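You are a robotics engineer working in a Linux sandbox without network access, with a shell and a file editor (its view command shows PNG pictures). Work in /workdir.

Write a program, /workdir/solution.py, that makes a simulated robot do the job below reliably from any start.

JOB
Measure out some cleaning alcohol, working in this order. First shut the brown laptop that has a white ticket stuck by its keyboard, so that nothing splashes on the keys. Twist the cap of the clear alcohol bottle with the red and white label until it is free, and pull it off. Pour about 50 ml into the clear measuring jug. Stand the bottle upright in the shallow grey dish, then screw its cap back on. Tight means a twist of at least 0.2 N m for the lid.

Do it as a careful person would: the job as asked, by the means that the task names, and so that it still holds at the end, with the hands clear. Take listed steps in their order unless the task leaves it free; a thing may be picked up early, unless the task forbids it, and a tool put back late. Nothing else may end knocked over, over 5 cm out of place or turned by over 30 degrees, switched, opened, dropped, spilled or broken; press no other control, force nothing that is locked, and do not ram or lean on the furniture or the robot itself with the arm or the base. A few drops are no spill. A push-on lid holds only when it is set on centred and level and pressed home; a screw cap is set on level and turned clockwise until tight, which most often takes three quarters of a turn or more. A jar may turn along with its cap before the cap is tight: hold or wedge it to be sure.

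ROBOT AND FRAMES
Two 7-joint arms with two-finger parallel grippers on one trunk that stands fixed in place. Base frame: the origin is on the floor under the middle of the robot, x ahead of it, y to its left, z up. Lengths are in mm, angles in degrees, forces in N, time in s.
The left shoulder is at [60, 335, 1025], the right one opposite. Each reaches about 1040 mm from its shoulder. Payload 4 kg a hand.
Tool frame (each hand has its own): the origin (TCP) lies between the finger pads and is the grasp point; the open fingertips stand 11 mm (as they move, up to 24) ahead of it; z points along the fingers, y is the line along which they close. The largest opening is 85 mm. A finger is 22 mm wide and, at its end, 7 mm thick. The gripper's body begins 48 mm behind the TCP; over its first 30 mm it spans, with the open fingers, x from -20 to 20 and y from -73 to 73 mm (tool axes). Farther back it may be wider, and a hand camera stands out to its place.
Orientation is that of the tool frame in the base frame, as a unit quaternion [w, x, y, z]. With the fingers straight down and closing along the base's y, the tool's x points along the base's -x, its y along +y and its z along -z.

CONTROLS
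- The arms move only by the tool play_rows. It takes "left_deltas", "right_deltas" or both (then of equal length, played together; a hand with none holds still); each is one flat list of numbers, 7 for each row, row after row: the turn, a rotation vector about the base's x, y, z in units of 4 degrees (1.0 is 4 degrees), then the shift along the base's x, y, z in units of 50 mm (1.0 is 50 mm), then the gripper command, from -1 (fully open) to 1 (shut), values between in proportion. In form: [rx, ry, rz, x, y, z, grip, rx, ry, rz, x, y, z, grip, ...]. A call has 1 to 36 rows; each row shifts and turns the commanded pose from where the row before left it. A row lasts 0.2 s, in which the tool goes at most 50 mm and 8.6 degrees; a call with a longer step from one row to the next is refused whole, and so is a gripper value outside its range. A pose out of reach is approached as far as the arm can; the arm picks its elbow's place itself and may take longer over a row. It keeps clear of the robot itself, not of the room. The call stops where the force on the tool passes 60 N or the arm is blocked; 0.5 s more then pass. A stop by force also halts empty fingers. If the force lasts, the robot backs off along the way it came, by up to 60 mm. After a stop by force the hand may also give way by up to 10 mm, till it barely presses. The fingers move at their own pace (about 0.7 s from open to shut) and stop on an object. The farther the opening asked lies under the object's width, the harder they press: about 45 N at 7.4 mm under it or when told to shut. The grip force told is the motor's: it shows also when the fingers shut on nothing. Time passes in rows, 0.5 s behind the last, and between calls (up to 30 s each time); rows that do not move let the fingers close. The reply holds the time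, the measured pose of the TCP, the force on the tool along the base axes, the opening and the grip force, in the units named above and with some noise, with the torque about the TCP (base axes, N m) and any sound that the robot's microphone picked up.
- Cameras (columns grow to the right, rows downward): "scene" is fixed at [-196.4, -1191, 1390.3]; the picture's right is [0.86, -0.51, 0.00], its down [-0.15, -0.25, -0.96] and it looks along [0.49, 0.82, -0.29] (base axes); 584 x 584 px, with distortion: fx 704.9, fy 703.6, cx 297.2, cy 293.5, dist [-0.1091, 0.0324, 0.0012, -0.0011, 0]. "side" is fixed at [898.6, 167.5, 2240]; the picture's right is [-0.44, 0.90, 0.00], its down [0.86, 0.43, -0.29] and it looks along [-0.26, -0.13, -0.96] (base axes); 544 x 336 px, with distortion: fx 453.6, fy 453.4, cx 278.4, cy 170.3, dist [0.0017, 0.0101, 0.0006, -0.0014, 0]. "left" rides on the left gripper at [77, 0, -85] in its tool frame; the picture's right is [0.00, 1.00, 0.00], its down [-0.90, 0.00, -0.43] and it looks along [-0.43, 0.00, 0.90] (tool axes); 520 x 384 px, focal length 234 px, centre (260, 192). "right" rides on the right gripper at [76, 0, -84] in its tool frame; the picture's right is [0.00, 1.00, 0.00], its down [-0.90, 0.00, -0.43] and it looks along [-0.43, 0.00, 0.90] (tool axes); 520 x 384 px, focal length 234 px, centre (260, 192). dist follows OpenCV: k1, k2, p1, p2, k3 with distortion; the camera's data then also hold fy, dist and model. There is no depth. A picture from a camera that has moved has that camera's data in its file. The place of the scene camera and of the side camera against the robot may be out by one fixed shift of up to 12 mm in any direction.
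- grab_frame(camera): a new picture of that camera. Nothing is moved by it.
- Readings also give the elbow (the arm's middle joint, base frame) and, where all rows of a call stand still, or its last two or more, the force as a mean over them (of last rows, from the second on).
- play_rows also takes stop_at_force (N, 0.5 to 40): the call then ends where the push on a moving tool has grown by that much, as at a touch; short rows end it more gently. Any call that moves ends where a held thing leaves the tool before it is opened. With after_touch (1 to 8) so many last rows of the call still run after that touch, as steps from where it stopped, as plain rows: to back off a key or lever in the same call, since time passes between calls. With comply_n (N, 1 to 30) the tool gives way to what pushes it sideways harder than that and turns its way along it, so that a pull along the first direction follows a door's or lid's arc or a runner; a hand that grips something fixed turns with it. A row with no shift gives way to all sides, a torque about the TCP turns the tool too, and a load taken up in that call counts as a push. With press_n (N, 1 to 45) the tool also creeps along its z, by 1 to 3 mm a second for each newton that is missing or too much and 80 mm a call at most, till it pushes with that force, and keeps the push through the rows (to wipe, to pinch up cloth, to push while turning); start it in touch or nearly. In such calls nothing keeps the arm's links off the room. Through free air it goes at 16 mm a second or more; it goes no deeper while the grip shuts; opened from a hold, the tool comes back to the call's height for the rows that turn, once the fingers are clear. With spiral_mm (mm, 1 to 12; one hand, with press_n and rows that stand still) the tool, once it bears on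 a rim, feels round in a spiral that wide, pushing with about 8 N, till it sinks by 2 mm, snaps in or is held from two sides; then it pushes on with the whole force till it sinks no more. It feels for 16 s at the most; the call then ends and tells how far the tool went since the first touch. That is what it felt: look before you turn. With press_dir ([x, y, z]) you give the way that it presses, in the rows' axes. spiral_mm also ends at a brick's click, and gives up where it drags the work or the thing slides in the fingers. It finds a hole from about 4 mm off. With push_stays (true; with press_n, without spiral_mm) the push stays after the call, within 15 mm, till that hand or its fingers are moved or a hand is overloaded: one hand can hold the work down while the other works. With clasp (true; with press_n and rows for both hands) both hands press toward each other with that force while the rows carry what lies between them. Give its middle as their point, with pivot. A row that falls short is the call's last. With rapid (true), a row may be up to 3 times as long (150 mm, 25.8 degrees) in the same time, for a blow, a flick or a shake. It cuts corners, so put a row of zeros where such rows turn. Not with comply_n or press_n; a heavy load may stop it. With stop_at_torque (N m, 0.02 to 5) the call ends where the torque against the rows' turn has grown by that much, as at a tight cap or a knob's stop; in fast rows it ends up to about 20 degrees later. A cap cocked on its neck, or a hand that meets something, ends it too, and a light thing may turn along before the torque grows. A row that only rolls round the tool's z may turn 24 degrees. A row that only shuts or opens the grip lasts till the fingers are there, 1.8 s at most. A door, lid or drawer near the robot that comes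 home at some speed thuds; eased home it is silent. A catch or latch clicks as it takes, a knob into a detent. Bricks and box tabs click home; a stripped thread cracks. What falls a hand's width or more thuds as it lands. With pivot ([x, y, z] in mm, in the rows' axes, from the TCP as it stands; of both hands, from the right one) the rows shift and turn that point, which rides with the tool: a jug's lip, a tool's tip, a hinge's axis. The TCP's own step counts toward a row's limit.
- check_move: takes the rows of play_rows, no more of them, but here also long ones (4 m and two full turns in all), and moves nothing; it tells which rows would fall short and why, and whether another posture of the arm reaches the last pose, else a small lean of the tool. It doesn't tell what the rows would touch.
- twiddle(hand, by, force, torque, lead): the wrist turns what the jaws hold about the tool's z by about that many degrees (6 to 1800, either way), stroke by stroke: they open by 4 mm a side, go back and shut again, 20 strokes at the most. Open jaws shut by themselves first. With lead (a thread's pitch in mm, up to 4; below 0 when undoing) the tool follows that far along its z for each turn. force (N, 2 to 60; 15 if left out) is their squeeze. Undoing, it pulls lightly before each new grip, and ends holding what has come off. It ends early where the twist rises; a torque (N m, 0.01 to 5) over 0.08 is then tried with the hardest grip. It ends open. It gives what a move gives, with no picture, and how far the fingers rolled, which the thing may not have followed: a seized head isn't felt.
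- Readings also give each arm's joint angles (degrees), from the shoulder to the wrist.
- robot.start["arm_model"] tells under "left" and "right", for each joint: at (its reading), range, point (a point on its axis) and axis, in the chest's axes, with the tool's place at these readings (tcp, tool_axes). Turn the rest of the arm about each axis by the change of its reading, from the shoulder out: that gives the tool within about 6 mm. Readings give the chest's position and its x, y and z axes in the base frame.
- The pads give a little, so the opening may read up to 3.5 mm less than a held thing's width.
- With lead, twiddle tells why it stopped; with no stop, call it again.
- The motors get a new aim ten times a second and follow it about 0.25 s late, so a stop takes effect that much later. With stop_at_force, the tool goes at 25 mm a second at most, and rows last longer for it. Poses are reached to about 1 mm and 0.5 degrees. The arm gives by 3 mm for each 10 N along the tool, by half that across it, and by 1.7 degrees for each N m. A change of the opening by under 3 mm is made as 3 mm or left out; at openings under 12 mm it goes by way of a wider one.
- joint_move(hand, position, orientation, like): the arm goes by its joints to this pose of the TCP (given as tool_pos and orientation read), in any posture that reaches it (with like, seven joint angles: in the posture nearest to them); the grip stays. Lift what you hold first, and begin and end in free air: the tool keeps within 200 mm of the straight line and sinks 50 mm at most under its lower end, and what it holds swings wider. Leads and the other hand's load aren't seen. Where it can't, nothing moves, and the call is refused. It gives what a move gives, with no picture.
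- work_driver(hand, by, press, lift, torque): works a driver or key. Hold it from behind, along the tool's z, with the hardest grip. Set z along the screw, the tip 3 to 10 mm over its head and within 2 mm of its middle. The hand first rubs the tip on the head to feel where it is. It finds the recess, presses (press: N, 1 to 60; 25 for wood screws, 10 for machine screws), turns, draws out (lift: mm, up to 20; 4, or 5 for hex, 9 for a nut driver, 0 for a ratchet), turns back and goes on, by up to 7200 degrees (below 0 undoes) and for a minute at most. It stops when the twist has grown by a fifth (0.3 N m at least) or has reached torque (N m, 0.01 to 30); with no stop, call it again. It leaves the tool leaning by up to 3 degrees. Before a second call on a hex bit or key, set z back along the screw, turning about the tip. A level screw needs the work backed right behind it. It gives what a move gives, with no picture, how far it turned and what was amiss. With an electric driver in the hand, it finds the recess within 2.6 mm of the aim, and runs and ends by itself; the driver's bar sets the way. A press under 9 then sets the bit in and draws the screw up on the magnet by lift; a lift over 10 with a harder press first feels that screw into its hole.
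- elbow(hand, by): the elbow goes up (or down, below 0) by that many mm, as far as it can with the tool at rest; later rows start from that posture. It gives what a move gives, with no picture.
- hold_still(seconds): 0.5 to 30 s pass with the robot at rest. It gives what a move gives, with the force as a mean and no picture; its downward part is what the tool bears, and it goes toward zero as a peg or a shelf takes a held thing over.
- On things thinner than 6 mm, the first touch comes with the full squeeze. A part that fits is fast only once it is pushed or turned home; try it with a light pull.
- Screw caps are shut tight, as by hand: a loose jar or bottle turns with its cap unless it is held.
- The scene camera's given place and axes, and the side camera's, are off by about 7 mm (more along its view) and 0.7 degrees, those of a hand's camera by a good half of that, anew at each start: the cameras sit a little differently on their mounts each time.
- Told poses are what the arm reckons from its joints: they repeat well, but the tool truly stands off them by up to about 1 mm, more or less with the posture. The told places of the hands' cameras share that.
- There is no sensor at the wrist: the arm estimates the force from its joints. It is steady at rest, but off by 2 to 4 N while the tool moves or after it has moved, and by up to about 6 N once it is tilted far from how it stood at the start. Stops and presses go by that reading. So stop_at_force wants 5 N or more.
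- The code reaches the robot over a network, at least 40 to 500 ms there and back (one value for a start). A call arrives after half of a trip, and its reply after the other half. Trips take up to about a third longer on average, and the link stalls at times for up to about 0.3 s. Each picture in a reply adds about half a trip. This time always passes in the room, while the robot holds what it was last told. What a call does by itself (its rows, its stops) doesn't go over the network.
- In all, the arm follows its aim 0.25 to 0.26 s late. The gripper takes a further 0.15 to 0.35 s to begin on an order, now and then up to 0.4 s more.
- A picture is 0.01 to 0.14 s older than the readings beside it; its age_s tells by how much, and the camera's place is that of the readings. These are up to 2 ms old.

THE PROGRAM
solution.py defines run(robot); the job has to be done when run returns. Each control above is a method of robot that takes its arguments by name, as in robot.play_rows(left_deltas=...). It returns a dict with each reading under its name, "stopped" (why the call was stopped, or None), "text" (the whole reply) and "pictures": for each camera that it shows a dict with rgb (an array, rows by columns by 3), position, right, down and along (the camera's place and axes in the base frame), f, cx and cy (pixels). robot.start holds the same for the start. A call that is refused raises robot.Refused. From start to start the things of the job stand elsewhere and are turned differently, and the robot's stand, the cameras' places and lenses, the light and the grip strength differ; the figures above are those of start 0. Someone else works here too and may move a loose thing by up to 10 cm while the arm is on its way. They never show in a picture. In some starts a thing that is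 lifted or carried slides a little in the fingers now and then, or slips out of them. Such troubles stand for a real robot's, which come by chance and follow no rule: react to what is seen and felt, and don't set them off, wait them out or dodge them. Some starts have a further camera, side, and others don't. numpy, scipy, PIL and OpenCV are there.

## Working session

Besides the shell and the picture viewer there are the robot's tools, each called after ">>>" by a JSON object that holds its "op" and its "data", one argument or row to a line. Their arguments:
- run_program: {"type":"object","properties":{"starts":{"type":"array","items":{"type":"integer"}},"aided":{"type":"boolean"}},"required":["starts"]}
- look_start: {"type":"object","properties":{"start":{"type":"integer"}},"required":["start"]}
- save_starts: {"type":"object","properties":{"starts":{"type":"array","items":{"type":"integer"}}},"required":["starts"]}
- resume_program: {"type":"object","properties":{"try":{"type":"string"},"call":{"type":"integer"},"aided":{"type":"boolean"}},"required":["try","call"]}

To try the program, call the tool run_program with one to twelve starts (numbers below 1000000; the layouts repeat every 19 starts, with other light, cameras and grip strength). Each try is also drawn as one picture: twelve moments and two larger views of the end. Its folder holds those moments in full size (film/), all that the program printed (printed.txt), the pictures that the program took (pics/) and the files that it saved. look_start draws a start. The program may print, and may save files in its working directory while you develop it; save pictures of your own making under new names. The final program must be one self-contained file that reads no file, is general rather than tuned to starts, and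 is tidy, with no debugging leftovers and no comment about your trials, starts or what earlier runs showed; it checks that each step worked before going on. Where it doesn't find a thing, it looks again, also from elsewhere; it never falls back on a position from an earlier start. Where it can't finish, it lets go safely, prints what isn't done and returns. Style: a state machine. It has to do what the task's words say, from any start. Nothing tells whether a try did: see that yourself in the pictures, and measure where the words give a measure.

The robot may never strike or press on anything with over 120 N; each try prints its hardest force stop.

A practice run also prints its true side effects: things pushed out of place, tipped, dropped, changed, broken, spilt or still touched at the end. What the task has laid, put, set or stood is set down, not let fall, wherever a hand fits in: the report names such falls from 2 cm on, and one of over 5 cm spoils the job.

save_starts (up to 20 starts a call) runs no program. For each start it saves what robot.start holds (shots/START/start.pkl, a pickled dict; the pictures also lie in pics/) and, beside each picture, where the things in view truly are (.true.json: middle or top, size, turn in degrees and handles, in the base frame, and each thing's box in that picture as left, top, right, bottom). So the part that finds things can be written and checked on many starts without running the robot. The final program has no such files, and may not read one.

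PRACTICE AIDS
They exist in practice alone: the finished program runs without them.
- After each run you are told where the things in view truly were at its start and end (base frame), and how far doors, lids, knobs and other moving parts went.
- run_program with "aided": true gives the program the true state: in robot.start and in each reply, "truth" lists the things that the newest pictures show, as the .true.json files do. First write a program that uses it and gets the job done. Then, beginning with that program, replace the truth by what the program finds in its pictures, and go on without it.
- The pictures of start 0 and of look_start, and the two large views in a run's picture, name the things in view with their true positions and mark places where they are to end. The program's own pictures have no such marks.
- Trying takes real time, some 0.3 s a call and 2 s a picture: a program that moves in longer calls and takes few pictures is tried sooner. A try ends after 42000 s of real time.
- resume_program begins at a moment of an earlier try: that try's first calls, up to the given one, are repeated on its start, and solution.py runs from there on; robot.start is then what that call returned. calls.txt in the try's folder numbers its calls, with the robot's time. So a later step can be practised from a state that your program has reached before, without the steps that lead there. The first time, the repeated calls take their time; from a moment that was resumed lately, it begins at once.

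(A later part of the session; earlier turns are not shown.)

```bash
cd /workdir; cat src/f_plan.py
```

```text
# ---------------------------------------------------------------- poses

HOLD_PITCH, CAP_PITCH = 12.0, 50.0
CAP_IN_TOOL = Round([-11.6, 0, 23.3], tool_axes(0, CAP_PITCH).T @ UP)
STREAM_THROW, RIM_ROOM = 20.0, 10.0
WATCH_HEIGHT, WATCH_BACK = 300.0, 195.0


# Bodies are rows of spheres: x, y, z and radius.

def hand_body(pose, opening):
    gap = opening / 2
    fingers = [(0, side * y, z, r) for side in (1, -1)
               for y, z, r in ((gap + 2, 12, 12), (gap + 8, -15, 16), (30 + gap * 0.55, -50, 26))]
    rest = [(-10, 0, -100, 45), (75, 0, -95, 28), (45, 0, -145, 45)] + [(0, 0, z, 48) for z in (-150, -200, -255, -310)]
    spheres = np.array(fingers + rest, float)
    return np.column_stack([spheres[:, :3] @ pose[1].T + pose[0], spheres[:, 3]])


def arm_body(arm, pose, opening):
    forearm = line(*arm.elbow_and_wrist(pose), 5)[0]
    return np.vstack([hand_body(pose, opening), np.column_stack([forearm, np.full(5, 50)])])


def bottle_body(bottle):
    return np.array([[*bottle.at(height), r] for height, r in ((25, 34), (60, 34), (95, 34), (130, 24), (158, 17))])


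def jug_body(jug):
    """The jug with room for its handle on every side."""
    return np.array([[*(jug.origin + out * heading(azimuth) + height * UP), r] for azimuth in range(0, 360, 24)
                     for out, height, r in ((58, 133, 14), (78, 105, 24), (70, 55, 28))])


def room(a, b):
    return float((np.linalg.norm(a[:, None, :3] - b[:, :3], axis=2) - a[:, None, 3] - b[:, 3]).min())


def surface(body):
    ways = unit(box((-1, 0.01, 1), (-1, 0, 1), (-1, 0, 1)))
    return (body[:, None, :3] + body[:, None, 3:] * ways).reshape(-1, 3)


def aligning(a, b):
    """The smallest turn that takes the direction a to b."""
    return from_rotvec(np.degrees(np.arccos(np.clip(a @ b, -1, 1))) * unit(np.cross(a, b) + [1e-9, 0, 0]))


def moved(pose, by):
    return pose[0] + by, pose[1]


def holding(held, target, azimuth, pitch):
    """The tool's pose that puts a round thing, given in the tool's frame, at the target."""
    axes = tool_axes(azimuth, pitch)
    axes = aligning(axes @ held.axis, target.axis) @ axes
    return target.foot - axes @ held.foot, axes


def grasp_pose(foot, azimuth, back=0.0):
    return foot + GRIP_HEIGHT * UP - back * heading(azimuth), tool_axes(azimuth, HOLD_PITCH)


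def cap_pose(underside, azimuth, held=CAP_IN_TOOL):
    return holding(held, Round(underside), azimuth, CAP_PITCH)


def stroke_range(arm, bottle, hold_azimuth):
    """The azimuths between which the right hand can turn the cap, beside the holding hand."""
    natural = azimuth_of(bottle.foot - arm.shoulder)
    free = [a for a in np.arange(natural - 45, natural + 61, 5) if a > hold_azimuth + 38
            and min(arm.slack(cap_pose(bottle.at(CAP["seat"] + up), a)) for up in (0, 40)) > 8]
    return (free[0], min(free[-1], free[0] + 90)) if free else (natural, natural)


def hold_azimuth(arms, foot, jug):
    """From where the left hand best holds the bottle at this place."""
    obstacle = jug_body(jug)

    def merit(azimuth):
        poses = [grasp_pose(foot, azimuth, back) for back in (0, 65, 130)]
        slack = min(arms["left"].slack(pose) for pose in poses)
        free = min(room(hand_body(pose, 85), obstacle) for pose in poses)
        low, high = stroke_range(arms["right"], Round(foot), azimuth)
        return 3 * min(slack, 14) + 3 * min(free, 25) + 0.5 * (high - low) - 0.2 * abs(azimuth + 70)

    return max(np.arange(-120, 1, 5.0), key=merit)


def pour_pose(held, aim, azimuth, tilt):
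    """The left tool's pose at a tilt. It turns about a point from which the stream falls on the aim
    while the lower knuckle stays over the jug's rim."""
    upright = holding(held, Round((0, 0, 0)), azimuth, HOLD_PITCH)
    level = np.zeros(3), turn(heading(azimuth), 90) @ upright[1]
    stream = held.carried_by(level).at(BOTTLE["mouth"]) + STREAM_THROW * heading(azimuth - 90)
    over = max(-surface(hand_body(level, 60))[:, 2].min(), upright[0][2]) + RIM_ROOM
    return aim - stream * [1, 1, 0] + (JUG["height"] + over) * UP, turn(heading(azimuth), tilt) @ upright[1]


def pour_plan(arm, held, jug):
    """The aim on the jug's floor, as near its middle as the arm reaches, the left hand's azimuth,
    and by how much the jug is still too far away."""
    natural = azimuth_of(jug.origin - arm.shoulder)

    def slack(aim, azimuth):
        return min(arm.slack(pour_pose(held, aim, azimuth, tilt)) for tilt in (0, 50, 95))

    for nearer in range(0, 29, 4):
        aim = jug.origin - nearer * heading(natural)
        azimuth = max(natural + np.arange(-20, 31, 2), key=lambda a: min(slack(aim, a), 40) - 0.1 * abs(a - natural))
        if slack(aim, azimuth) > 12:
            break
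    return aim, azimuth, max(8 - slack(aim, azimuth), 0)


def rim_pose(arm, jug):
    """The right tool's pose round the jug's wall, on a side away from the handle and the spout."""
    natural = azimuth_of(jug.origin - arm.shoulder)

    def posed(azimuth, side):
        axes = turn(heading(azimuth), -6 * side) @ tool_axes(azimuth, 55)
        corner = jug.origin + (JUG["radius"] - 3) * heading(azimuth + 90 * side) + (JUG["height"] - 17) * UP
        return corner - axes @ [-11, 0, fingertip(0)], axes

    def merit(choice):
        across = abs(np.sin(np.radians(choice[0] + 90 * choice[1] - jug.yaw)))
        return 100 * across + 2 * min(arm.slack(posed(*choice)), 30) - 0.2 * abs(choice[0] - natural)

    return posed(*max([(natural + a, side) for a in range(-50, 51, 10) for side in (1, -1)], key=merit))


def cap_azimuth(arm, spot, obstacles):
    """From where the right hand best comes down on a place on the desk, and how much room it has there."""
    natural = azimuth_of(spot - arm.shoulder)

    def free(azimuth):
        poses = [cap_pose(spot + up * UP, azimuth) for up in (0, 60, 130, 200)]
        return min(min(arm.slack(pose), room(hand_body(pose, 45), obstacles)) for pose in poses)

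    azimuth = max(natural + np.arange(-60, 91, 15), key=lambda a: min(free(a), 45) - 0.05 * abs(a - natural - 15))
    return azimuth, free(azimuth)


def vantages(arm, target, obstacles):
    """Poses, the best first, from which the right hand's camera looks down on a place on the desk."""
    natural = azimuth_of(target - arm.shoulder)

    def posed(azimuth):
        return target + WATCH_HEIGHT * UP - WATCH_BACK * heading(azimuth), tool_axes(azimuth, CAP_PITCH)

    def merit(azimuth):
        free = room(arm_body(arm, posed(azimuth), 85), obstacles)
        return 2 * min(arm.slack(posed(azimuth)), 50) + 2 * min(free, 90) - 0.3 * abs(azimuth - natural - 20)

    return [posed(azimuth) for azimuth in sorted(natural + np.arange(-30, 101, 13), key=merit, reverse=True)]


def free_spot(arm, views, things, near, obstacles):
    """A bare place for the cap on the desk, in front of the dish and well back from the desk's edge."""
    laptop, dish = things["laptop"], things["dish"]
    spots = dish.origin + box(range(-200, -39, 20), range(-200, 121, 20), (0,)) @ laptop.axes.T
    disc = np.vstack([r * heading(np.arange(0, 360, 15)) for r in np.arange(3, 40, 3)])

    def guess(spot):
        own = laptop.own(spot)
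        beside_laptop = max(-LAPTOP["depth"] - own[0], abs(own[1]) - LAPTOP["half"])
        beside_dish = np.max(np.abs(dish.own(spot)[:2]) - DISH["half"])
        return (3 * min(beside_laptop, beside_dish, 45) - 400 * roughness(views, spot + disc)
                + 0.25 * own[0] - 0.1 * np.linalg.norm((spot - near)[:2]))

    def merit(spot):
        return guess(spot) + 3 * min(cap_azimuth(arm, spot, obstacles)[1], 35)

    roomy = [spot for spot in spots if room(np.array([[*(spot + 60 * UP), 30]]), obstacles) > 15]
    return max(sorted(roomy or spots, key=guess, reverse=True)[:30], key=merit)
```

```bash
cd /workdir; cat src/g_job.py
```

```text
# ---------------------------------------------------------------- the job

SURVEY = [[("left", (370, 260, 1150), 0, 36), ("right", (380, -400, 1130), 15, 42), ("right", (430, -130, 1130), -10, 44)],
          [("left", (440, 380, 1180), -25, 45), ("right", (450, -330, 1160), -15, 55)],
          [("left", (380, 150, 1200), 5, 60), ("right", (330, -520, 1200), 35, 45), ("right", (350, -200, 1200), 20, 60)]]
BOTTLE_GRIP, CAP_GRIP, CAP_RELEASE = 52.0, 22.0, 44.0
LEAD = 3.5
WANTED_ML, ML_PER_MM = 50.0, np.pi * BOTTLE["inner"] ** 2 / 1000
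# The tilt at which the bottle runs out down to a level.
LEVELS, TILTS = (20, 45, 58, 72, 100), (96.5, 90, 87, 84, 78)


class Job:
    """A state machine: each state is a method that does one step, checks it, and names the next state."""

    def __init__(self, robot):
        self.body = Body(robot)
        self.arms = self.body.arms
        self.things = dict.fromkeys(SHAPES)
        self.desk = self.bottle = self.lid = None
        self.held = self.held_cap = None
        self.capped = True
        self.full = self.level = None
        self.tilt_error = 0.0

    # -- finding things

    def survey(self):
        body, views = self.body, []
        for hand in HANDS:
            body.correct_mount(hand)
        for number, stations in enumerate(SURVEY):
            for index, (hand, place, azimuth, pitch) in enumerate(stations):
                go = body.swing if number == 0 and index < 2 else body.move
                go(hand, (np.array(place, float), tool_axes(azimuth, pitch)))
                views.append(body.look(hand))
            self.bottle = self.bottle or find_bottle(views, np.arange(600, 950, 12), True)
            if self.bottle is None:
                continue
            self.desk = self.bottle.foot[2]
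            for view in views:
                hide_bottle(view, self.bottle)
            for name, middle in (("laptop", (800, 200)), ("dish", (650, -100)), ("jug", (650, -200))):
                self.things[name] = self.things[name] or find_shape(name, views, np.array([*middle, self.desk]), 450)
            if all(self.things.values()):
                self.lid = lid_angle(views, self.things["laptop"])
                return "shut_lid"
        raise Trouble("not everything was found")

    def look_past_cap(self):
        """A picture of the right camera without the cap, the left hand and the bottle."""
        view, left = self.body.look("right"), self.body.pose("left")
        if self.held_cap:
            view.hide(self.held_cap.carried_by(view.tool).corners(CAP["radius"] + 2, 0, CAP["height"]))
        hide_bottle(view, self.held.carried_by(left) if self.held else self.bottle)
        view.hide(hand_points(left))
        return view

    def spot(self, name):
        """Looks at the jug or the dish from where the right hand is; tells how far it has moved, or None."""
        before = self.things[name].origin
        found = find_shape(name, [self.look_past_cap()], np.append(before[:2], self.desk), 130)
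        self.things[name] = found or self.things[name]
        return found and apart(found.origin, before)

    def watch(self, name, left_poses):
        """Takes the right hand to where it sees the jug or the dish, out of the way of these poses of the left."""
        body = self.body
        avoid = np.vstack([np.vstack([arm_points(self.arms["left"], pose),
                                      self.held.carried_by(pose).corners(BOTTLE["radius"], 0, BOTTLE["mouth"])])
                           for pose in left_poses])
        for pose in vantages(self.arms["right"], np.append(self.things[name].origin[:2], self.desk), avoid)[:3]:
            place, axes = body.pose("right")
            body.move("right", (np.append(place[:2], pose[0][2]), axes), pose)
            if self.spot(name) is not None:
                return
        raise Trouble(f"the {name} was not found")

    # -- the laptop

    def shut_lid(self):
        body, laptop = self.body, self.things["laptop"]
        side = 60 if laptop.own(self.bottle.foot)[1] < 100 else -90

        def on_lid(angle):
            c, s = np.cos(np.radians(angle)), np.sin(np.radians(angle))
            r = LAPTOP["lid"] - np.interp(angle, [45, 88], [35, 15])
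            tip = laptop.point([-r * c + 5 * s, side, LAPTOP["hinge"] + r * s + 5 * c])
            axes = tool_axes(laptop.yaw, np.interp(angle, [0, 45, 90], [78, 48, 45]))
            return tip - fingertip(0) * axes[:, 2], axes

        start = on_lid(self.lid + 18)
        body.asked["left"] = 0.0
        body.move("left", moved(start, [-60, 0, 100]), moved(start, 60 * UP), start)
        if body.follow("left", [on_lid(a) for a in np.arange(self.lid + 16, 5, -2)]):
            raise Trouble("the lid does not move")
        body.touch("left", -45 * UP, 15)
        place, axes = body.pose("left")
        gap = (place + fingertip(0) * axes[:, 2])[2] - self.desk - LAPTOP["shut"]
        body.asked["left"] = 85.0
        body.shift("left", 220 * UP)
        if gap > 12 or find_shape("laptop", [body.look("left")], laptop.origin, 30):
            raise Trouble("the lid is not shut")
        return "find_bottle_again"

    # -- the bottle

    def find_bottle_again(self):
        """Looks for the bottle from over the place where the left hand is to come in."""
        body = self.body
        self.azimuth = hold_azimuth(self.arms, self.bottle.foot, self.things["jug"])
        for back, up in ((130, 170), (220, 220), (60, 300)):
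            body.move("left", moved(grasp_pose(self.bottle.foot, self.azimuth, back), up * UP))
            seen = find_bottle([body.look("left")], [self.desk], self.capped)
            if seen:
                off, self.bottle = apart(seen.foot, self.bottle.foot), seen
                return "take_bottle" if off < 25 and back == 130 else "find_bottle_again"
        raise Trouble("the bottle was not found")

    def take_bottle(self):
        body, views = self.body, []
        for back, step in ((130, 35), (60, 20), (0, 15)):
            body.move("left", grasp_pose(self.bottle.foot, self.azimuth, back), step=step)
            views.append(body.look("left"))
            seen = fit_standing(views[-1:], self.bottle, self.capped, 2 if back == 130 else 0.5)
            if seen is None or apart(seen.foot, self.bottle.foot) > 8:
                body.shift("left", (back - 130) * heading(self.azimuth))
                return "find_bottle_again"
            self.bottle = seen
        seen, body.mounts["left"] = fit_with_mount(views, self.bottle, self.capped, body.mounts["left"])
        self.bottle = seen or self.bottle
        self.desk = self.bottle.foot[2]
        view = self.grip_bottle()
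        self.seat = cap_height(view, self.held.carried_by(view.tool))
        self.full = self.level = liquid_level(view, self.held.carried_by(view.tool))
        return "uncap"

    def grip_bottle(self):
        body = self.body
        body.move("left", grasp_pose(self.bottle.foot, self.azimuth), step=5)
        body.grip("left", BOTTLE_GRIP)
        self.held = self.bottle.in_tool(body.pose("left"))
        return self.check_bottle()

    def check_bottle(self):
        """Measures how the bottle sits in the left hand; gives the picture."""
        view = self.body.look("left")
        seen = fit_held(view, self.held.carried_by(view.tool), self.capped)
        if seen is None or abs(self.body.opening("left") - 2 * BOTTLE["radius"] + 4) > 6:
            raise Trouble("the bottle is not in the hand")
        self.held = seen.in_tool(view.tool)
        return view

    def carry(self, foot, azimuth):
        """Takes the bottle upright over everything on the desk to a place."""
        here = self.held.carried_by(self.body.pose("left")).foot
        facing = azimuth_of(self.body.pose("left")[1][:, 2])
        high = max(self.desk + JUG["height"] + RIM_ROOM, here[2], foot[2])
        self.body.move("left", holding(self.held, Round([*here[:2], high]), facing, HOLD_PITCH),
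                       holding(self.held, Round([*foot[:2], high]), azimuth, HOLD_PITCH),
                       holding(self.held, Round(foot), azimuth, HOLD_PITCH), step=20, degrees=4)
        return self.check_bottle()

    # -- the cap

    def seen_cap_height(self):
        view = self.check_bottle()
        return cap_height(view, self.held.carried_by(view.tool))

    def check_cap(self):
        """Measures how the cap sits in the right hand; gives the picture."""
        view = self.body.look("right")
        seen = fit_cap(view, self.held_cap.carried_by(view.tool), (3, 3, 3))
        if seen is None or self.body.opening("right") < 2 * CAP["radius"] - 5:
            raise Trouble("the cap is not in the hand")
        self.held_cap = seen.in_tool(view.tool)
        return view

    def stroke(self, axis, height, first, last, step, lead=0.0, **options):
        """Swings the right hand round the neck from one azimuth to another."""
        angles = np.linspace(first, last, int(abs(last - first) / step) + 2)[1:]
        return self.body.follow("right", [cap_pose(axis, height + lead * (a - first) / 360, a) for a in angles], **options)

    def uncap(self):
        body = self.body
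        low, high = stroke_range(self.arms["right"], self.bottle, self.azimuth)
        height = self.seat
        body.move("right", cap_pose(self.bottle, height + 110, (low + high) / 2), cap_pose(self.bottle, height + 40, low))
        cap = fit_cap(body.look("right"), Round(self.bottle.at(height)), (4, 4, 0.5))
        axis = Round(cap.at(-height)) if cap else self.bottle
        body.asked["right"] = CAP_RELEASE
        for turned in np.arange(high - low, 1100, high - low):
            body.move("right", cap_pose(axis, height, low), step=12)
            body.grip("right", CAP_GRIP)
            self.stroke(axis, height, low, high, 5, LEAD)
            height = self.seen_cap_height() or height
            if turned >= 350 or height > self.seat + 3.4:
                gripped = body.pose("right")
                if not body.touch("right", 8 * UP, 8):
                    self.held_cap = Round(axis.at(height)).in_tool(gripped)
                    body.touch("right", 20 * UP, 10)
                    body.shift("right", 30 * UP, step=15)
                    self.capped = False
                    self.check_cap()
                    return "go_to_jug"
                body.move("right", gripped)
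            body.grip("right", CAP_RELEASE)
            self.stroke(axis, height, high, low, 7)
        raise Trouble("the cap does not come free")

    # -- pouring

    def go_to_jug(self):
        body = self.body
        aim, azimuth = pour_plan(self.arms["left"], self.held, self.things["jug"])
        self.watch("jug", [body.pose("left")] + [pour_pose(self.held, aim, azimuth, tilt) for tilt in (0, 45, 90)])
        self.aim, self.azimuth = pour_plan(self.arms["left"], self.held, self.things["jug"])
        self.carry(self.held.carried_by(pour_pose(self.held, self.aim, self.azimuth, 0)).foot, self.azimuth)
        return "pour"

    def tilt(self, first, last, step):
        return [pour_pose(self.held, self.aim, self.azimuth, tilt)
                for tilt in np.linspace(first, last, int(np.ceil(abs(last - first) / step)) + 1)[1:]]

    def pour(self):
        body = self.body
        body.move("left", pour_pose(self.held, self.aim, self.azimuth, 0), step=10)
        body.follow("left", self.tilt(0, 50, 5))
        off = self.spot("jug")
        if off is None or off > 8:
            body.follow("left", self.tilt(50, 0, 5))
            return "go_to_jug"
        wanted = self.full - (WANTED_ML - 2) / ML_PER_MM
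        last = np.interp(wanted, LEVELS, TILTS) + self.tilt_error
        first = np.interp(self.level, LEVELS, TILTS) + self.tilt_error - 4
        rising = self.tilt(50, first, 5) + self.tilt(first, last, 1.5)
        body.follow("left", rising + rising[-1:] * 22 + self.tilt(last, last - 8, 3) + self.tilt(last - 8, 0, 6))
        self.tilted = last
        return "measure"

    def measure(self):
        self.body.rest(1.5)
        view = self.check_bottle()
        self.level = liquid_level(view, self.held.carried_by(view.tool))
        if self.level is None or (self.full - self.level) * ML_PER_MM > WANTED_ML - 6:
            return "go_to_dish"
        self.tilt_error = self.tilted - np.interp(self.level, LEVELS, TILTS)
        return "pour"

    # -- the dish

    def go_to_dish(self):
        dish = np.append(self.things["dish"].origin[:2], self.desk)
        self.azimuth = hold_azimuth(self.arms, dish, self.things["jug"])
        self.carry(dish - 130 * heading(self.azimuth) + 55 * UP, self.azimuth)
        self.watch("dish", [self.body.pose("left"), grasp_pose(dish, self.azimuth)])
        if apart(self.things["dish"].origin, dish) > 25:
            return "go_to_dish"
        return "stand_bottle"

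    def stand_bottle(self):
        body, dish = self.body, self.things["dish"].origin
        body.move("left", holding(self.held, Round(dish + 55 * UP), self.azimuth, HOLD_PITCH), step=20)
        self.check_bottle()
        body.move("left", holding(self.held, Round(dish + 22 * UP), self.azimuth, HOLD_PITCH), step=10)
        if (self.spot("dish") or 0) > 8:
            return "go_to_dish"
        body.touch("left", -28 * UP, 6)
        foot = self.held.carried_by(body.pose("left")).foot
        if foot[2] > self.desk + DISH["rim"] - 3:
            return "go_to_dish"
        body.grip("left", 85.0)
        self.bottle = fit_standing([body.look("left")], Round(foot), self.capped, 1.5)
        if self.bottle is None:
            raise Trouble("the bottle does not stand")
        self.grip_bottle()
        self.spot("dish")
        return "set_cap"

    def set_cap(self):
        body = self.body
        low, high = stroke_range(self.arms["right"], self.bottle, self.azimuth)

        def over(axis, height):
            return holding(self.held_cap, Round(axis.at(height)), high, CAP_PITCH)

        beside = moved(over(self.bottle, BOTTLE["mouth"] + 15), -50 * heading(high))
        body.move("right", moved(beside, 70 * UP), beside)
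        view = self.check_cap()
        view.hide(self.held_cap.carried_by(view.tool).corners(CAP["radius"] + 2, 0, CAP["height"]))
        self.neck = fit_neck(view, self.bottle) or self.bottle
        body.move("right", over(self.neck, BOTTLE["mouth"] + 15), over(self.neck, BOTTLE["mouth"] + 4), step=12)
        body.touch("right", -18 * UP, 6)
        self.height = self.held_cap.carried_by(body.pose("right")).foot[2] - self.bottle.foot[2]
        self.capped = True
        self.seen_cap_height()
        body.grip("right", CAP_RELEASE)
        self.held_cap = None
        self.height = self.seen_cap_height()
        return "tighten"

    def tighten(self):
        body = self.body
        low, high = stroke_range(self.arms["right"], self.bottle, self.azimuth)
        height = self.height
        for turned in np.arange(high - low, 640, high - low):
            body.move("right", cap_pose(self.neck, height, high), step=12)
            body.grip("right", CAP_GRIP)
            stopped = self.stroke(self.neck, height - 0.5, high, low, 4, LEAD, stop_at_torque=0.6)
            reached = azimuth_of(body.pose("right")[1][:, 2])
            height = self.seen_cap_height() or height
            body.grip("right", CAP_RELEASE)
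            if stopped and height < self.seat + 0.5:
                break
            self.stroke(self.neck, height, reached, high, 7)
        return "let_go"

    def let_go(self):
        body = self.body
        body.shift("right", 120 * UP, step=20)
        body.grip("left", 85.0)
        body.shift("left", -130 * heading(self.azimuth), step=20)
        self.held = None
        body.shift("left", 150 * UP)
        return "done"
```

```bash
cd /workdir; for f in dev/mk2.sh dev/rec.py dev/log.py dev/x4.py dev/x5.py dev/t.py dev/mont.py dev/vis.py; do echo "#### $f"; cat $f; done; ls runs; ls; ls runs/013_start125; cat runs/013_start125/log.txt | head -120
```

```text
#### dev/mk2.sh
#!/bin/bash
cd /workdir; cat src/*.py dev/rec.py "$@" > solution.py
#### dev/rec.py

import pickle, time, sys
np.set_printoptions(precision=1, suppress=True, linewidth=170)
import builtins, traceback
def print(*a,**k):
    with open('log.txt','a') as f: builtins.print(*a,**k,file=f)
class Rec:
    """records every picture with readings and truth"""
    def __init__(s, robot):
        s.r=robot; s.start=robot.start; s.Refused=robot.Refused; s.last=robot.start; s.truth={}; s.n=0; s.tag='x'; s.t0=time.time()
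        s.note(robot.start)
        if 'pictures' in s.start: pickle.dump({k:v for k,v in s.start.items()},open('start.pkl','wb'))
    def note(s,o):
        if 'left_tool_pos' in o: s.last=o
        for t in o.get('truth') or []: s.truth[t['name']]=t
    def __getattr__(s,name):
        def f(**kw):
            try: o=getattr(s.r,name)(**kw)
            except s.Refused as e: print('REFUSED',name,e); raise
            s.note(o)
            extra=[l for l in o['text'].split('\n') if not l.startswith(('left','right','chest','clock','taken','every row','stops so far'))]
            if [l for l in extra if 'lasted' not in l] or 'would fall short' in o['text']: print('   [%s] %s'%(name,(' | '.join(extra) or o['text']).replace('; the commanded pose now lies on the row\'s line, as far along as the tool got','').replace('the force on the tool changed by as much as was asked','force')[:260]))
            if name=='grab_frame':
                s.n+=1; c=kw['camera']
                pickle.dump(dict(pic=o['pictures'][c],truth=dict(s.truth),last={k:v for k,v in s.last.items() if k not in('pictures','truth')}),open('%03d_%s_%s.pkl'%(s.n,s.tag,c),'wb'))
            return o
        return f
    def show(s,h,tag=''):
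        o=s.last; print(tag,'t',o['clock'],'real %d'%(time.time()-s.t0),h,o[h+'_tool_pos'],'F',o[h+'_force'],'T',o[h+'_ft_torque'],'w',o[h+'_grip_width'],o[h+'_gripper_force'],'q',np.round(o[h+'_joint angles']).astype(int).tolist(),'elb',int(o[h+'_elbow'][2]))
#### dev/log.py
def _fmt(o):
    if isinstance(o,Round): return 'R%s lean %.1f'%(o.foot,o.lean())
    if isinstance(o,Placed): return 'P%s %.0f'%(o.origin[:2],o.yaw)
    if isinstance(o,tuple): return _fmt(o[0])
    if isinstance(o,(float,np.floating)): return '%.1f'%o
    return str(o)
REC=[None]
def _logged(name):
    f=globals()[name]
    def g(*a,**k):
        t=time.time(); o=f(*a,**k); r=REC[0]; ex=''
        T=r.truth
        try:
            if isinstance(o,Round) or name=='fit_with_mount':
                b=o[0] if isinstance(o,tuple) else o
                if name=='fit_cap': ex='err %s'%(b.at(8)-T['lid']['centre'])+' intool %s'%b.in_tool(a[0].tool).foot
                else: ex='err %s'%(b.at(84)-T['alcohol bottle']['centre'])+(' intool %s'%b.in_tool(a[0].tool).foot if name=='fit_held' else '')
            if isinstance(o,Placed) and a[0]=='jug': ex='err %s'%(o.origin[:2]-np.array(T['measuring jug']['centre'][:2])+14.5*heading(T['measuring jug']['yaw'])[:2])
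            if isinstance(o,Placed) and a[0]=='dish': ex='err %s'%(o.origin[:2]-T['parts dish']['centre'][:2])
        except Exception: pass
        print('  #%d'%r.n,name,a[0] if name=='find_shape' else '',_fmt(o),ex); return o
    globals()[name]=g
for _n in 'find_bottle fit_standing fit_with_mount fit_held cap_height liquid_level fit_cap fit_neck find_shape lid_angle'.split(): _logged(_n)
#### dev/x4.py
class Dry(Job):
    def pour(self):
        self.body.move("left", pour_pose(self.held, self.aim, self.azimuth, 0), step=10)
        self.body.follow("left", self.tilt(0, 40, 5))
        off=self.spot("jug")
        self.body.follow("left", self.tilt(40, 0, 5))
        if off is None or off>8: return "go_to_jug"
        self.check_bottle()
        return "go_to_dish"
    def stroke(self,*a,**k):
        o=Job.stroke(self,*a,**k)
        if self.body.asked['right']<30: REC[0].show('right','   stroke az %.0f'%azimuth_of(self.body.pose("right")[1][:, 2])); REC[0].show('left','   ')
        return o
def run(robot):
    r=REC[0]=Rec(robot); j=Dry(r); state='survey'; n=0
    try:
      while state!='done' and n<25:
        r.tag=state; state=getattr(j,state)(); n+=1
        print('>',r.tag,'t',r.last['clock'],'real %d'%(time.time()-r.t0))
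    except Exception: print(traceback.format_exc()[-900:])
#### dev/x5.py
def run(robot):
    r=REC[0]=Rec(robot)
    b=Body.__new__(Body); b.robot=r; b.asked={'left':52.,'right':22.}; b.rest()
    def st(tag):
        b.rest(); r.grab_frame(camera='left'); r.show('right',tag); print('    ',r.truth['lid'],r.truth['alcohol bottle']['centre'],r.truth['alcohol bottle']['tilt'])
    st('start'); p,R=b.pose('right')
    for off in ((0,0),(3,0),(0,-2)):
        b.move('right',(b.pose('right')[0]*[1,1,0]+[0,0,p[2]+5],R),step=3); b.move('right',(p+[*off,5],R),step=3)
        b.follow('right',[(p+[*off,5-k],R) for k in range(1,22)],stop_at_force=5); st('touch')
        b.follow('right',[b.pose('right')]*3,press_n=8,spiral_mm=4,press_dir=[0,0,-1]); st('spiral')
#### dev/t.py
import os; os.environ["OMP_NUM_THREADS"]="1"; os.environ["OPENBLAS_NUM_THREADS"]="1"
import sys,glob,json,pickle,os,time
sys.path.insert(0,'/workdir/dev')
for _f in sorted(glob.glob('/workdir/src/*.py')): exec(compile(open(_f).read(),_f,'exec'))
from mont import mont
np.set_printoptions(precision=2,suppress=True,linewidth=170)
def load(f): return pickle.load(open(f,'rb'))
def truth(s):
    th={}
    for f in glob.glob(f'/workdir/shots/{s}/pics/*.true.json'):
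        for t in json.load(open(f))['things']: th[t['name']]=t
    return th
_M={}
def mount_of(s,h):
    if (s,h) not in _M:
        st=load(f'/workdir/shots/{s}/start.pkl'); m=told_mount(st['pictures'][h],pose_in(st,h))
        e=mount_error([View(st['pictures'][h],pose_in(st,h),85,m)]); _M[s,h]=(m[0]+e,m[1])
    return _M[s,h]
def sview(s,h):
    st=load(f'/workdir/shots/{s}/start.pkl'); return View(st['pictures'][h],pose_in(st,h),st[h+'_grip_width'],mount_of(s,h))
def pview(f,h,s):
    d=load(f); return View(d['pic'],pose_in(d['last'],h),d['last'][h+'_grip_width'],mount_of(s,h))
def show(v,edges=(),k=2,gamma=1,pts=None,mask=False):
    im=(255*(np.clip(v.rgb,0,255)/255)**gamma).astype(np.uint8)[...,::-1]
    if mask: im=im.copy(); im[v.free<.5]//=2; im[...,0][v.free<.5]+=90
    im=cv2.resize(im,None,fx=k,fy=k,interpolation=cv2.INTER_CUBIC)
    P=[e.points for e in edges if e.view is v]+([pts] if pts is not None else [])
    for p in P:
        for u,w in v.project(p).reshape(-1,2):
            if abs(u)<3000 and abs(w)<3000: cv2.circle(im,(int((u+.5)*k),int((w+.5)*k)),1,(0,255,0),-1)
    return im
def sproj(p,X):
    c=(np.asarray(X,float)-p['position'])@np.array([p['right'],p['down'],p['along']]).T
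    K=np.array([[p['f'],0,p['cx']],[0,p['fy'],p['cy']],[0,0,1]])
    return cv2.projectPoints(c.reshape(-1,1,3),np.zeros(3),np.zeros(3),K,np.array(p['dist'],float))[0].reshape(-1,2)
def rundir(s): return sorted(glob.glob(f'/workdir/runs/*_start{s}'))[-1]
def rmounts(d):
    f=d+'/mounts.pk'
    if os.path.exists(f): return load(f)
    st=load(d+'/start.pkl'); M={}
    for h in HANDS:
        m=told_mount(st['pictures'][h],pose_in(st,h)); e=mount_error([View(st['pictures'][h],pose_in(st,h),85,m)]); M[h]=(m[0]+e,m[1])
    try: pickle.dump(M,open(f,'wb'))
    except OSError: pass
    return M
def rviews(d,pat='*',start=False,M=None):
    M=M or rmounts(d); V=[]; T={}
    if start:
        st=load(d+'/start.pkl')
        V=[View(st['pictures'][h],pose_in(st,h),85,M[h]) for h in HANDS]
    for f in sorted(glob.glob(d+f'/[0-9]{pat}.pkl')):
        h=f[:-4].split('_')[-1]
        if h not in HANDS: continue
        x=load(f); v=View(x['pic'],pose_in(x['last'],h),x['last'][h+'_grip_width'],M[h]); v.truth=x['truth']; v.name=os.path.basename(f)[:-4]; v.last=x['last']; V.append(v)
    return V
def tr(T,name):
    if name=='jug':
        t=T['measuring jug']; return np.array(t['centre'])[:2]-14.5*heading(t['yaw'])[:2],t['yaw']
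    if name=='dish': return np.array(T['parts dish']['centre'][:2]),90
    return np.array(T['ticketed laptop lid']['pivot'][:2]),1.15
def pmap(f,items):
    from multiprocessing import Pool
    cv2.setNumThreads(0)
    with Pool(2) as p: return p.map(f,list(items))
#### dev/mont.py
import sys,cv2,numpy as np
def mont(files,out,cols,scale=1.0,labels=None):
    ims=[cv2.imread(f) if isinstance(f,str) else f for f in files]
    ims=[cv2.resize(i,None,fx=scale,fy=scale,interpolation=cv2.INTER_AREA if scale<1 else cv2.INTER_CUBIC) for i in ims]
    h=max(i.shape[0] for i in ims);w=max(i.shape[1] for i in ims)
    rows=(len(ims)+cols-1)//cols
    M=np.zeros((rows*h,cols*w,3),np.uint8)
    for k,i in enumerate(ims):
        i=i.copy()
        lab=labels[k] if labels else (files[k].split('/')[-1] if isinstance(files[k],str) else str(k))
        cv2.putText(i,str(lab),(3,14),0,0.5,(0,255,255),1)
        M[k//cols*h:k//cols*h+i.shape[0],k%cols*w:k%cols*w+i.shape[1]]=i
    cv2.imwrite(out,M)
if __name__=='__main__':
    mont(sys.argv[4:],sys.argv[1],int(sys.argv[2]),float(sys.argv[3]))
#### dev/vis.py
import cv2, pickle, numpy as np
from scipy.optimize import least_squares
from scipy.ndimage import map_coordinates
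from scipy.spatial.transform import Rotation as Rot
def load(f): return pickle.load(open(f,'rb'))
def camR(p): 
    M=np.array([p['right'],p['down'],p['along']]); U,_,V=np.linalg.svd(M); return U@V
def proj(p,X,d=None):
    c=(np.asarray(X)-p['position'])@camR(p).T
    if d is not None: c=Rot.from_rotvec(np.radians(d[3:6])).apply(c.reshape(-1,3)-d[:3]).reshape(c.shape)
    return c[...,:2]/c[...,2:]*p['f']+[p['cx'],p['cy']]
def circ(c,r,n=90,a0=0,a1=360):
    a=np.radians(np.linspace(a0,a1,n)); return np.array(c)+r*np.c_[np.cos(a),np.sin(a),0*a]
def draw(im,uv,col,k=1):
    for u,v in uv.reshape(-1,2):
        if np.isfinite(u) and abs(u)<5000 and abs(v)<5000: cv2.circle(im,(int((u+.5)*k),int((v+.5)*k)),1,col,-1)
002_start0
003_start4
004_start4
005_start4
006_start4
007_start4
008_start100
008_start101
008_start102
008_start103
009_start104
009_start105
009_start106
009_start107
009_start108
009_start109
009_start110
009_start111
009_start112
009_start113
009_start114
009_start115
010_start116
010_start117
010_start118
010_start119
011_start120
011_start121
011_start122
011_start123
012_start124
012_start125
012_start126
012_start127
013_start124
013_start125
013_start126
013_start127
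014_start124
015_start124
016_start124
dev
pics
runs
shots
solution.py
src
start0
view
001_survey_left.pkl
002_survey_right.pkl
003_survey_right.pkl
004_shut_lid_left.pkl
005_find_bottle_again_left.pkl
006_take_bottle_left.pkl
007_take_bottle_left.pkl
008_take_bottle_left.pkl
009_take_bottle_left.pkl
010_uncap_right.pkl
011_uncap_left.pkl
012_uncap_left.pkl
013_uncap_left.pkl
014_uncap_left.pkl
015_uncap_right.pkl
016_go_to_jug_right.pkl
017_go_to_jug_left.pkl
018_pour_right.pkl
019_pour_left.pkl
020_go_to_dish_left.pkl
021_go_to_dish_right.pkl
022_stand_bottle_left.pkl
023_stand_bottle_right.pkl
024_stand_bottle_left.pkl
025_stand_bottle_left.pkl
026_stand_bottle_right.pkl
027_set_cap_right.pkl
028_set_cap_left.pkl
029_set_cap_left.pkl
030_tighten_left.pkl
031_tighten_left.pkl
032_tighten_left.pkl
calls.txt
film
film.png
log.txt
mounts.pk
pics
printed.txt
solution.py
start.pkl
  #3 find_bottle  R[554.1  59.9 764.1] lean 0.0 err [-3.9 -0.1  4.1]
  #3 find_shape laptop P[849.8 346. ] 1 
  #3 find_shape dish P[745.8 -16.7] 90 err [-4.2  3.3]
  #3 find_shape jug P[ 512.5 -231.2] 86 err [-1.7  1.2]
  #3 lid_angle  69.0 
> survey t 17.9 real 57
   [play_rows] stopped in row 19 (left hand): force
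  #4 find_shape laptop None 
> shut_lid t 55.7 real 140
  #5 find_bottle  R[556.3  60.8 762.4] lean 0.0 err [-1.7  0.8  2.4]
> find_bottle_again t 61.5 real 153
  #6 fit_standing  R[557.1  58.7 760.1] lean 0.0 err [-0.9 -1.3  0.1]
  #7 fit_standing  R[557.1  59.3 760.2] lean 0.0 err [-0.9 -0.7  0.2]
  #8 fit_standing  R[557.2  59.5 760.4] lean 0.0 err [-0.8 -0.5  0.4]
  #8 fit_with_mount  R[557.1  59.5 760.4] lean 0.0 err [-0.9 -0.5  0.4]
  #9 fit_held  R[557.6  59.3 759.7] lean 0.5 err [-0.3 -1.4 -0.3] intool [-78.7  -0.1  17.3]
  #9 cap_height  155.2 
  #9 liquid_level  73.4 
> take_bottle t 78.0 real 200
  #10 fit_cap  R[558.3  61.2 915.5] lean 0.0 err [ 0.3  1.2 -0.5] intool [-36.   -1.2  54.9]
   stroke az 83 t 92.7 real 248 right [557.7, 55.3, 941.5] F [0.0, 0.9, -1.7] T [-0.03, -0.04, 0.04] w 29.7 37.2 q [-143, -40, -150, 88, -69, 61, 107] elb 1346
    t 92.7 real 248 left [557.7, 60.0, 840.4] F [-8.0, -3.2, -1.8] T [0.06, -0.22, 1.0] w 58.8 35.9 q [-45, 99, -73, 112, -70, 0, 174] elb 967
  #11 fit_held  R[557.9  59.4 759.7] lean 0.5 err [ 0.  -1.2 -0.3] intool [-78.7  -0.2  17.5]
  #11 cap_height  156.2 
   stroke az 84 t 106.4 real 295 right [557.4, 55.2, 943.2] F [-2.4, -0.5, 4.0] T [-0.08, -0.16, -0.11] w 29.0 37.4 q [-128, -51, -117, 87, -86, 82, 110] elb 1285
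    t 106.4 real 295 left [557.6, 60.2, 840.3] F [-7.4, -3.1, -2.7] T [0.13, -0.37, 1.23] w 58.8 35.4 q [-45, 99, -73, 112, -70, 0, 174] elb 967
  #12 fit_held  R[557.8  59.9 759.6] lean 0.5 err [-0.1 -0.9 -0.4] intool [-78.8  -0.2  17.5]
  #12 cap_height  157.2 
   stroke az 83 t 120.3 real 338 right [556.8, 55.3, 944.2] F [-0.7, -1.4, 2.5] T [-0.02, -0.14, 0.0] w 29.7 36.9 q [-123, -59, -102, 87, -97, 94, 109] elb 1232
    t 120.3 real 338 left [557.6, 60.2, 840.4] F [-7.0, -3.7, -0.4] T [0.49, -0.27, 1.14] w 58.8 35.9 q [-45, 99, -73, 112, -69, 0, 174] elb 968
  #13 fit_held  R[558.   59.6 759.7] lean 0.5 err [-0.1 -1.1 -0.3] intool [-78.8  -0.2  17.6]
  #13 cap_height  158.4 
   stroke az 83 t 133.8 real 399 right [556.9, 55.5, 944.3] F [-0.6, 0.1, -0.5] T [-0.03, -0.09, -0.07] w 29.0 37.0 q [-122, -64, -95, 87, -102, 100, 108] elb 1203
    t 133.8 real 399 left [557.5, 60.0, 840.4] F [-8.4, -1.7, -2.4] T [-0.04, -0.44, 1.38] w 58.8 35.8 q [-45, 99, -73, 112, -69, 0, 174] elb 968
  #14 fit_held  R[557.8  59.4 759.6] lean 0.5 err [-0.1 -1.4 -0.4] intool [-78.8  -0.2  17.8]
  #14 cap_height  158.3 
  #15 fit_cap  R[558.1  60.5 978. ] lean 0.2 err [-0.9  0.5 -1. ] intool [-11.   -0.3  21.3]
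> uncap t 141.8 real 434
  #16 find_shape jug P[ 513.2 -229.9] 80 err [-1.   2.5]
  #17 fit_held  R[ 597.8 -163.4  912.8] lean 1.7 err [ 0.1 -0.7 -0.3] intool [-81.1  -0.4  19.4]
> go_to_jug t 153.8 real 483
  #18 find_shape jug P[ 513.2 -230. ] 80 err [-1.   2.4]
  #19 fit_held  R[ 594.7 -163.9  915.8] lean 0.4 err [-0.7 -1.3 -0.2] intool [-81.1  -0.3  19.5]
> pour t 161.9 real 518
  #20 fit_held  R[700.9 105.7 815.6] lean 0.4 err [ 0.1 -1.7 -0.4] intool [-80.8  -0.2  19.8]
  #21 find_shape dish P[747.4 -17.2] 91 err [-2.6  2.8]
> go_to_dish t 174.8 real 576
  #22 fit_held  R[746.7 -17.  815.6] lean 0.4 err [-0.1 -1.6 -0.4] intool [-80.8  -0.2  19.8]
  #23 find_shape dish None 
   [play_rows] stopped in row 12 (left hand): force
  #24 fit_standing  R[747.2 -16.8 764.2] lean 0.0 err [-0.8 -0.8  0.2]
  #25 fit_held  R[747.9 -17.  764.1] lean 0.0 err [-0.1 -1.   0.1] intool [-79.    0.2  18.4]
  #26 find_shape dish None 
> stand_bottle t 191.0 real 645
  #27 fit_cap  R[729.1 -65.6 945.5] lean 0.3 err [-0.9  0.4 -2.5] intool [-13.3  -0.3  21.1]
  #27 fit_neck  R[747.2 -14.9 764.4] lean 0.0 err [-1.8  1.1  0.4]
   [play_rows] stopped in row 6 (right hand): force
  #28 fit_held  R[748.  -16.7 764.1] lean 0.1 err [-0.9 -0.8  0.1] intool [-79.    0.1  18.3]
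  #28 cap_height  None 
  #29 fit_held  R[748.  -16.6 764.2] lean 0.1 err [-1.  -0.7  0.2] intool [-79.    0.1  18.1]
  #29 cap_height  158.2 
> set_cap t 203.2 real 688
   stroke az -20 t 214.9 real 736 right [741.4, -13.1, 946.9] F [4.0, -2.4, 1.0] T [0.1, -0.6, 0.32] w 29.7 37.5 q [-119, -78, -80, 56, -68, 68, -25] elb 1109
    t 214.9 real 736 left [746.9, -16.0, 845.1] F [-11.1, -2.9, -2.3] T [-0.09, -0.61, 1.18] w 59.1 35.7 q [-17, 84, -52, 71, -58, 31, 137] elb 1076
  #30 fit_held  R[747.5 -16.8 764.1] lean 0.2 err [-0.7 -1.1  0.1] intool [-79.    0.1  18.1]
  #30 cap_height  157.3 
   stroke az -20 t 231.7 real 792 right [741.8, -12.7, 946.3] F [3.3, -1.0, 0.7] T [0.03, -0.34, 0.17] w 29.0 37.1 q [-119, -76, -83, 56, -66, 66, -25] elb 1117
    t 231.7 real 792 left [747.4, -15.7, 845.0] F [-7.8, -2.6, -2.2] T [0.03, -0.24, 1.21] w 58.8 35.4 q [-17, 84, -52, 71, -58, 31, 137] elb 1076
  #31 fit_held  R[747.7 -16.7 763.9] lean 0.1 err [-0.2 -0.9 -0.1] intool [-79.1   0.2  18.2]
  #31 cap_height  156.3 
   [play_rows] stopped in row 22 (right hand): the torque grew by the amount asked; the commanded pose is now the measured one
   stroke az -14 t 245.7 real 837 right [741.7, -12.8, 945.4] F [0.8, -3.1, -1.9] T [0.09, -0.55, 0.19] w 29.7 37.0 q [-118, -74, -88, 61, -66, 60, -16] elb 1137
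    t 245.7 real 837 left [747.3, -15.4, 845.1] F [-7.2, -2.1, -2.0] T [-0.16, -0.5, 1.21] w 58.8 35.4 q [-17, 84, -52, 70, -58, 31, 136] elb 1077
  #32 fit_held  R[747.6 -16.6 763.9] lean 0.2 err [-0.2 -0.7 -0.1] intool [-79.1   0.2  18.4]
  #32 cap_height  155.3 
> tighten t 248.7 real 848
> let_go t 256.7 real 867
```

```bash
cd /workdir; ls view | tail -20; ls -t /tmp/*.py | head; ls -t dev view | head -30
```

```text
a.png
b.png
m.png
/tmp/pl.py
/tmp/a.py
/tmp/lv.py
/tmp/b.py
dev:
x5.py
rec.py
x4.py
log.py
cal.py
x3.py
t.py
x2.py
mk2.sh
vis.py
x1.py
x_lib.py
mk.sh
kin.py
mont.py
summ.py

view:
m.png
a.png
b.png
```

View /workdir/start0/pics/000_side.png

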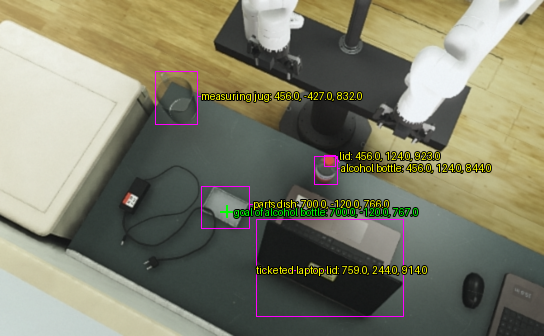

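```bash
cd /workdir; ls -lt /tmp/*.py; cat /tmp/pl.py; echo ------; cat /tmp/a.py
```

```text
-rw-r--r-- 1 agent agent 1685 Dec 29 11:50 /tmp/pl.py
-rw-r--r-- 1 agent agent  358 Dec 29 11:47 /tmp/a.py
-rw-r--r-- 1 agent agent  653 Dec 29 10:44 /tmp/lv.py
-rw-r--r-- 1 agent agent  711 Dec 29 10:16 /tmp/b.py
exec(open('/workdir/dev/t.py').read())
HELD=Round(tool_axes(0,12).T@(-80*UP),tool_axes(0,12).T@UP)
def one(s):
    d=glob.glob(f'runs/0[01][089]_start{s}')[0]; st=load(d+'/start.pkl'); V=rviews(d,'*')[:3]; T=rviews(d)[-1].truth
    arms={h:Arm(st['arm_model'][h],np.array(st['chest position'])) for h in HANDS}
    xy,yaw=tr(T,'jug'); jug=Placed(*xy,760,yaw); dish=Placed(*tr(T,'dish')[0],760,90); foot=np.append(T['alcohol bottle']['centre'][:2],760)
    things=dict(jug=jug,dish=dish,laptop=Placed(*tr(T,'l')[0],760,1.15))
    t=time.time(); aim,az,short=pour_plan(arms['left'],HELD,jug); t1=time.time()-t
    t=time.time(); a1=hold_azimuth(arms,foot,jug); t2=time.time()-t; a2=hold_azimuth(arms,dish.origin,jug)
    ob=np.vstack([jug_body(jug),bottle_body(Round(foot)),bottle_body(Round(dish.origin)),arm_body(arms['left'],grasp_pose(foot,a1),60),arm_body(arms['left'],grasp_pose(dish.origin,a2),60)])
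    t=time.time(); sp=free_spot(arms['right'],V,things,foot,ob); t3=time.time()-t; ca,fr=cap_azimuth(arms['right'],sp,ob)
    disc = np.vstack([r * heading(np.arange(0, 360, 15)) for r in np.arange(3, 40, 3)])
    im=show(V[2],(),1,.8,pts=sp+disc[-24:])
    return '%d pour pull %d az %d short %d z %d| a1 %d %s a2 %d sl %d %s| spot %s az %d room %d rough %.2f | t %.1f %.1f %.1f'%(s,apart(aim,jug.origin),az,short,pour_pose(HELD,aim,az,0)[0][2],a1,np.round(stroke_range(arms['right'],Round(foot),a1)),a2,arms['left'].slack(grasp_pose(dish.origin,a2)),np.round(stroke_range(arms['right'],Round(dish.origin),a2)),(sp-dish.origin)[:2].round(),ca,fr,roughness(V,sp+disc),t1,t2,t3),im
R=pmap(one,range(100,119))
for r in R: print(r[0])
mont([r[1][:300] for r in R],'view/m.png',5,.7)
------
exec(open('/workdir/dev/t.py').read())
ims=[]
for s in range(124,128):
  st=load(glob.glob(f'runs/013_start{s}')[0]+'/start.pkl')
  for h in HANDS:
    m=told_mount(st['pictures'][h],pose_in(st,h)); v=View(st['pictures'][h],pose_in(st,h),85,m); e=mount_error([v]); print(s,h,e)
    if e is None: ims.append(show(v,(),2,0.7)[330:])
mont(ims,'view/m.png',1,1)
```

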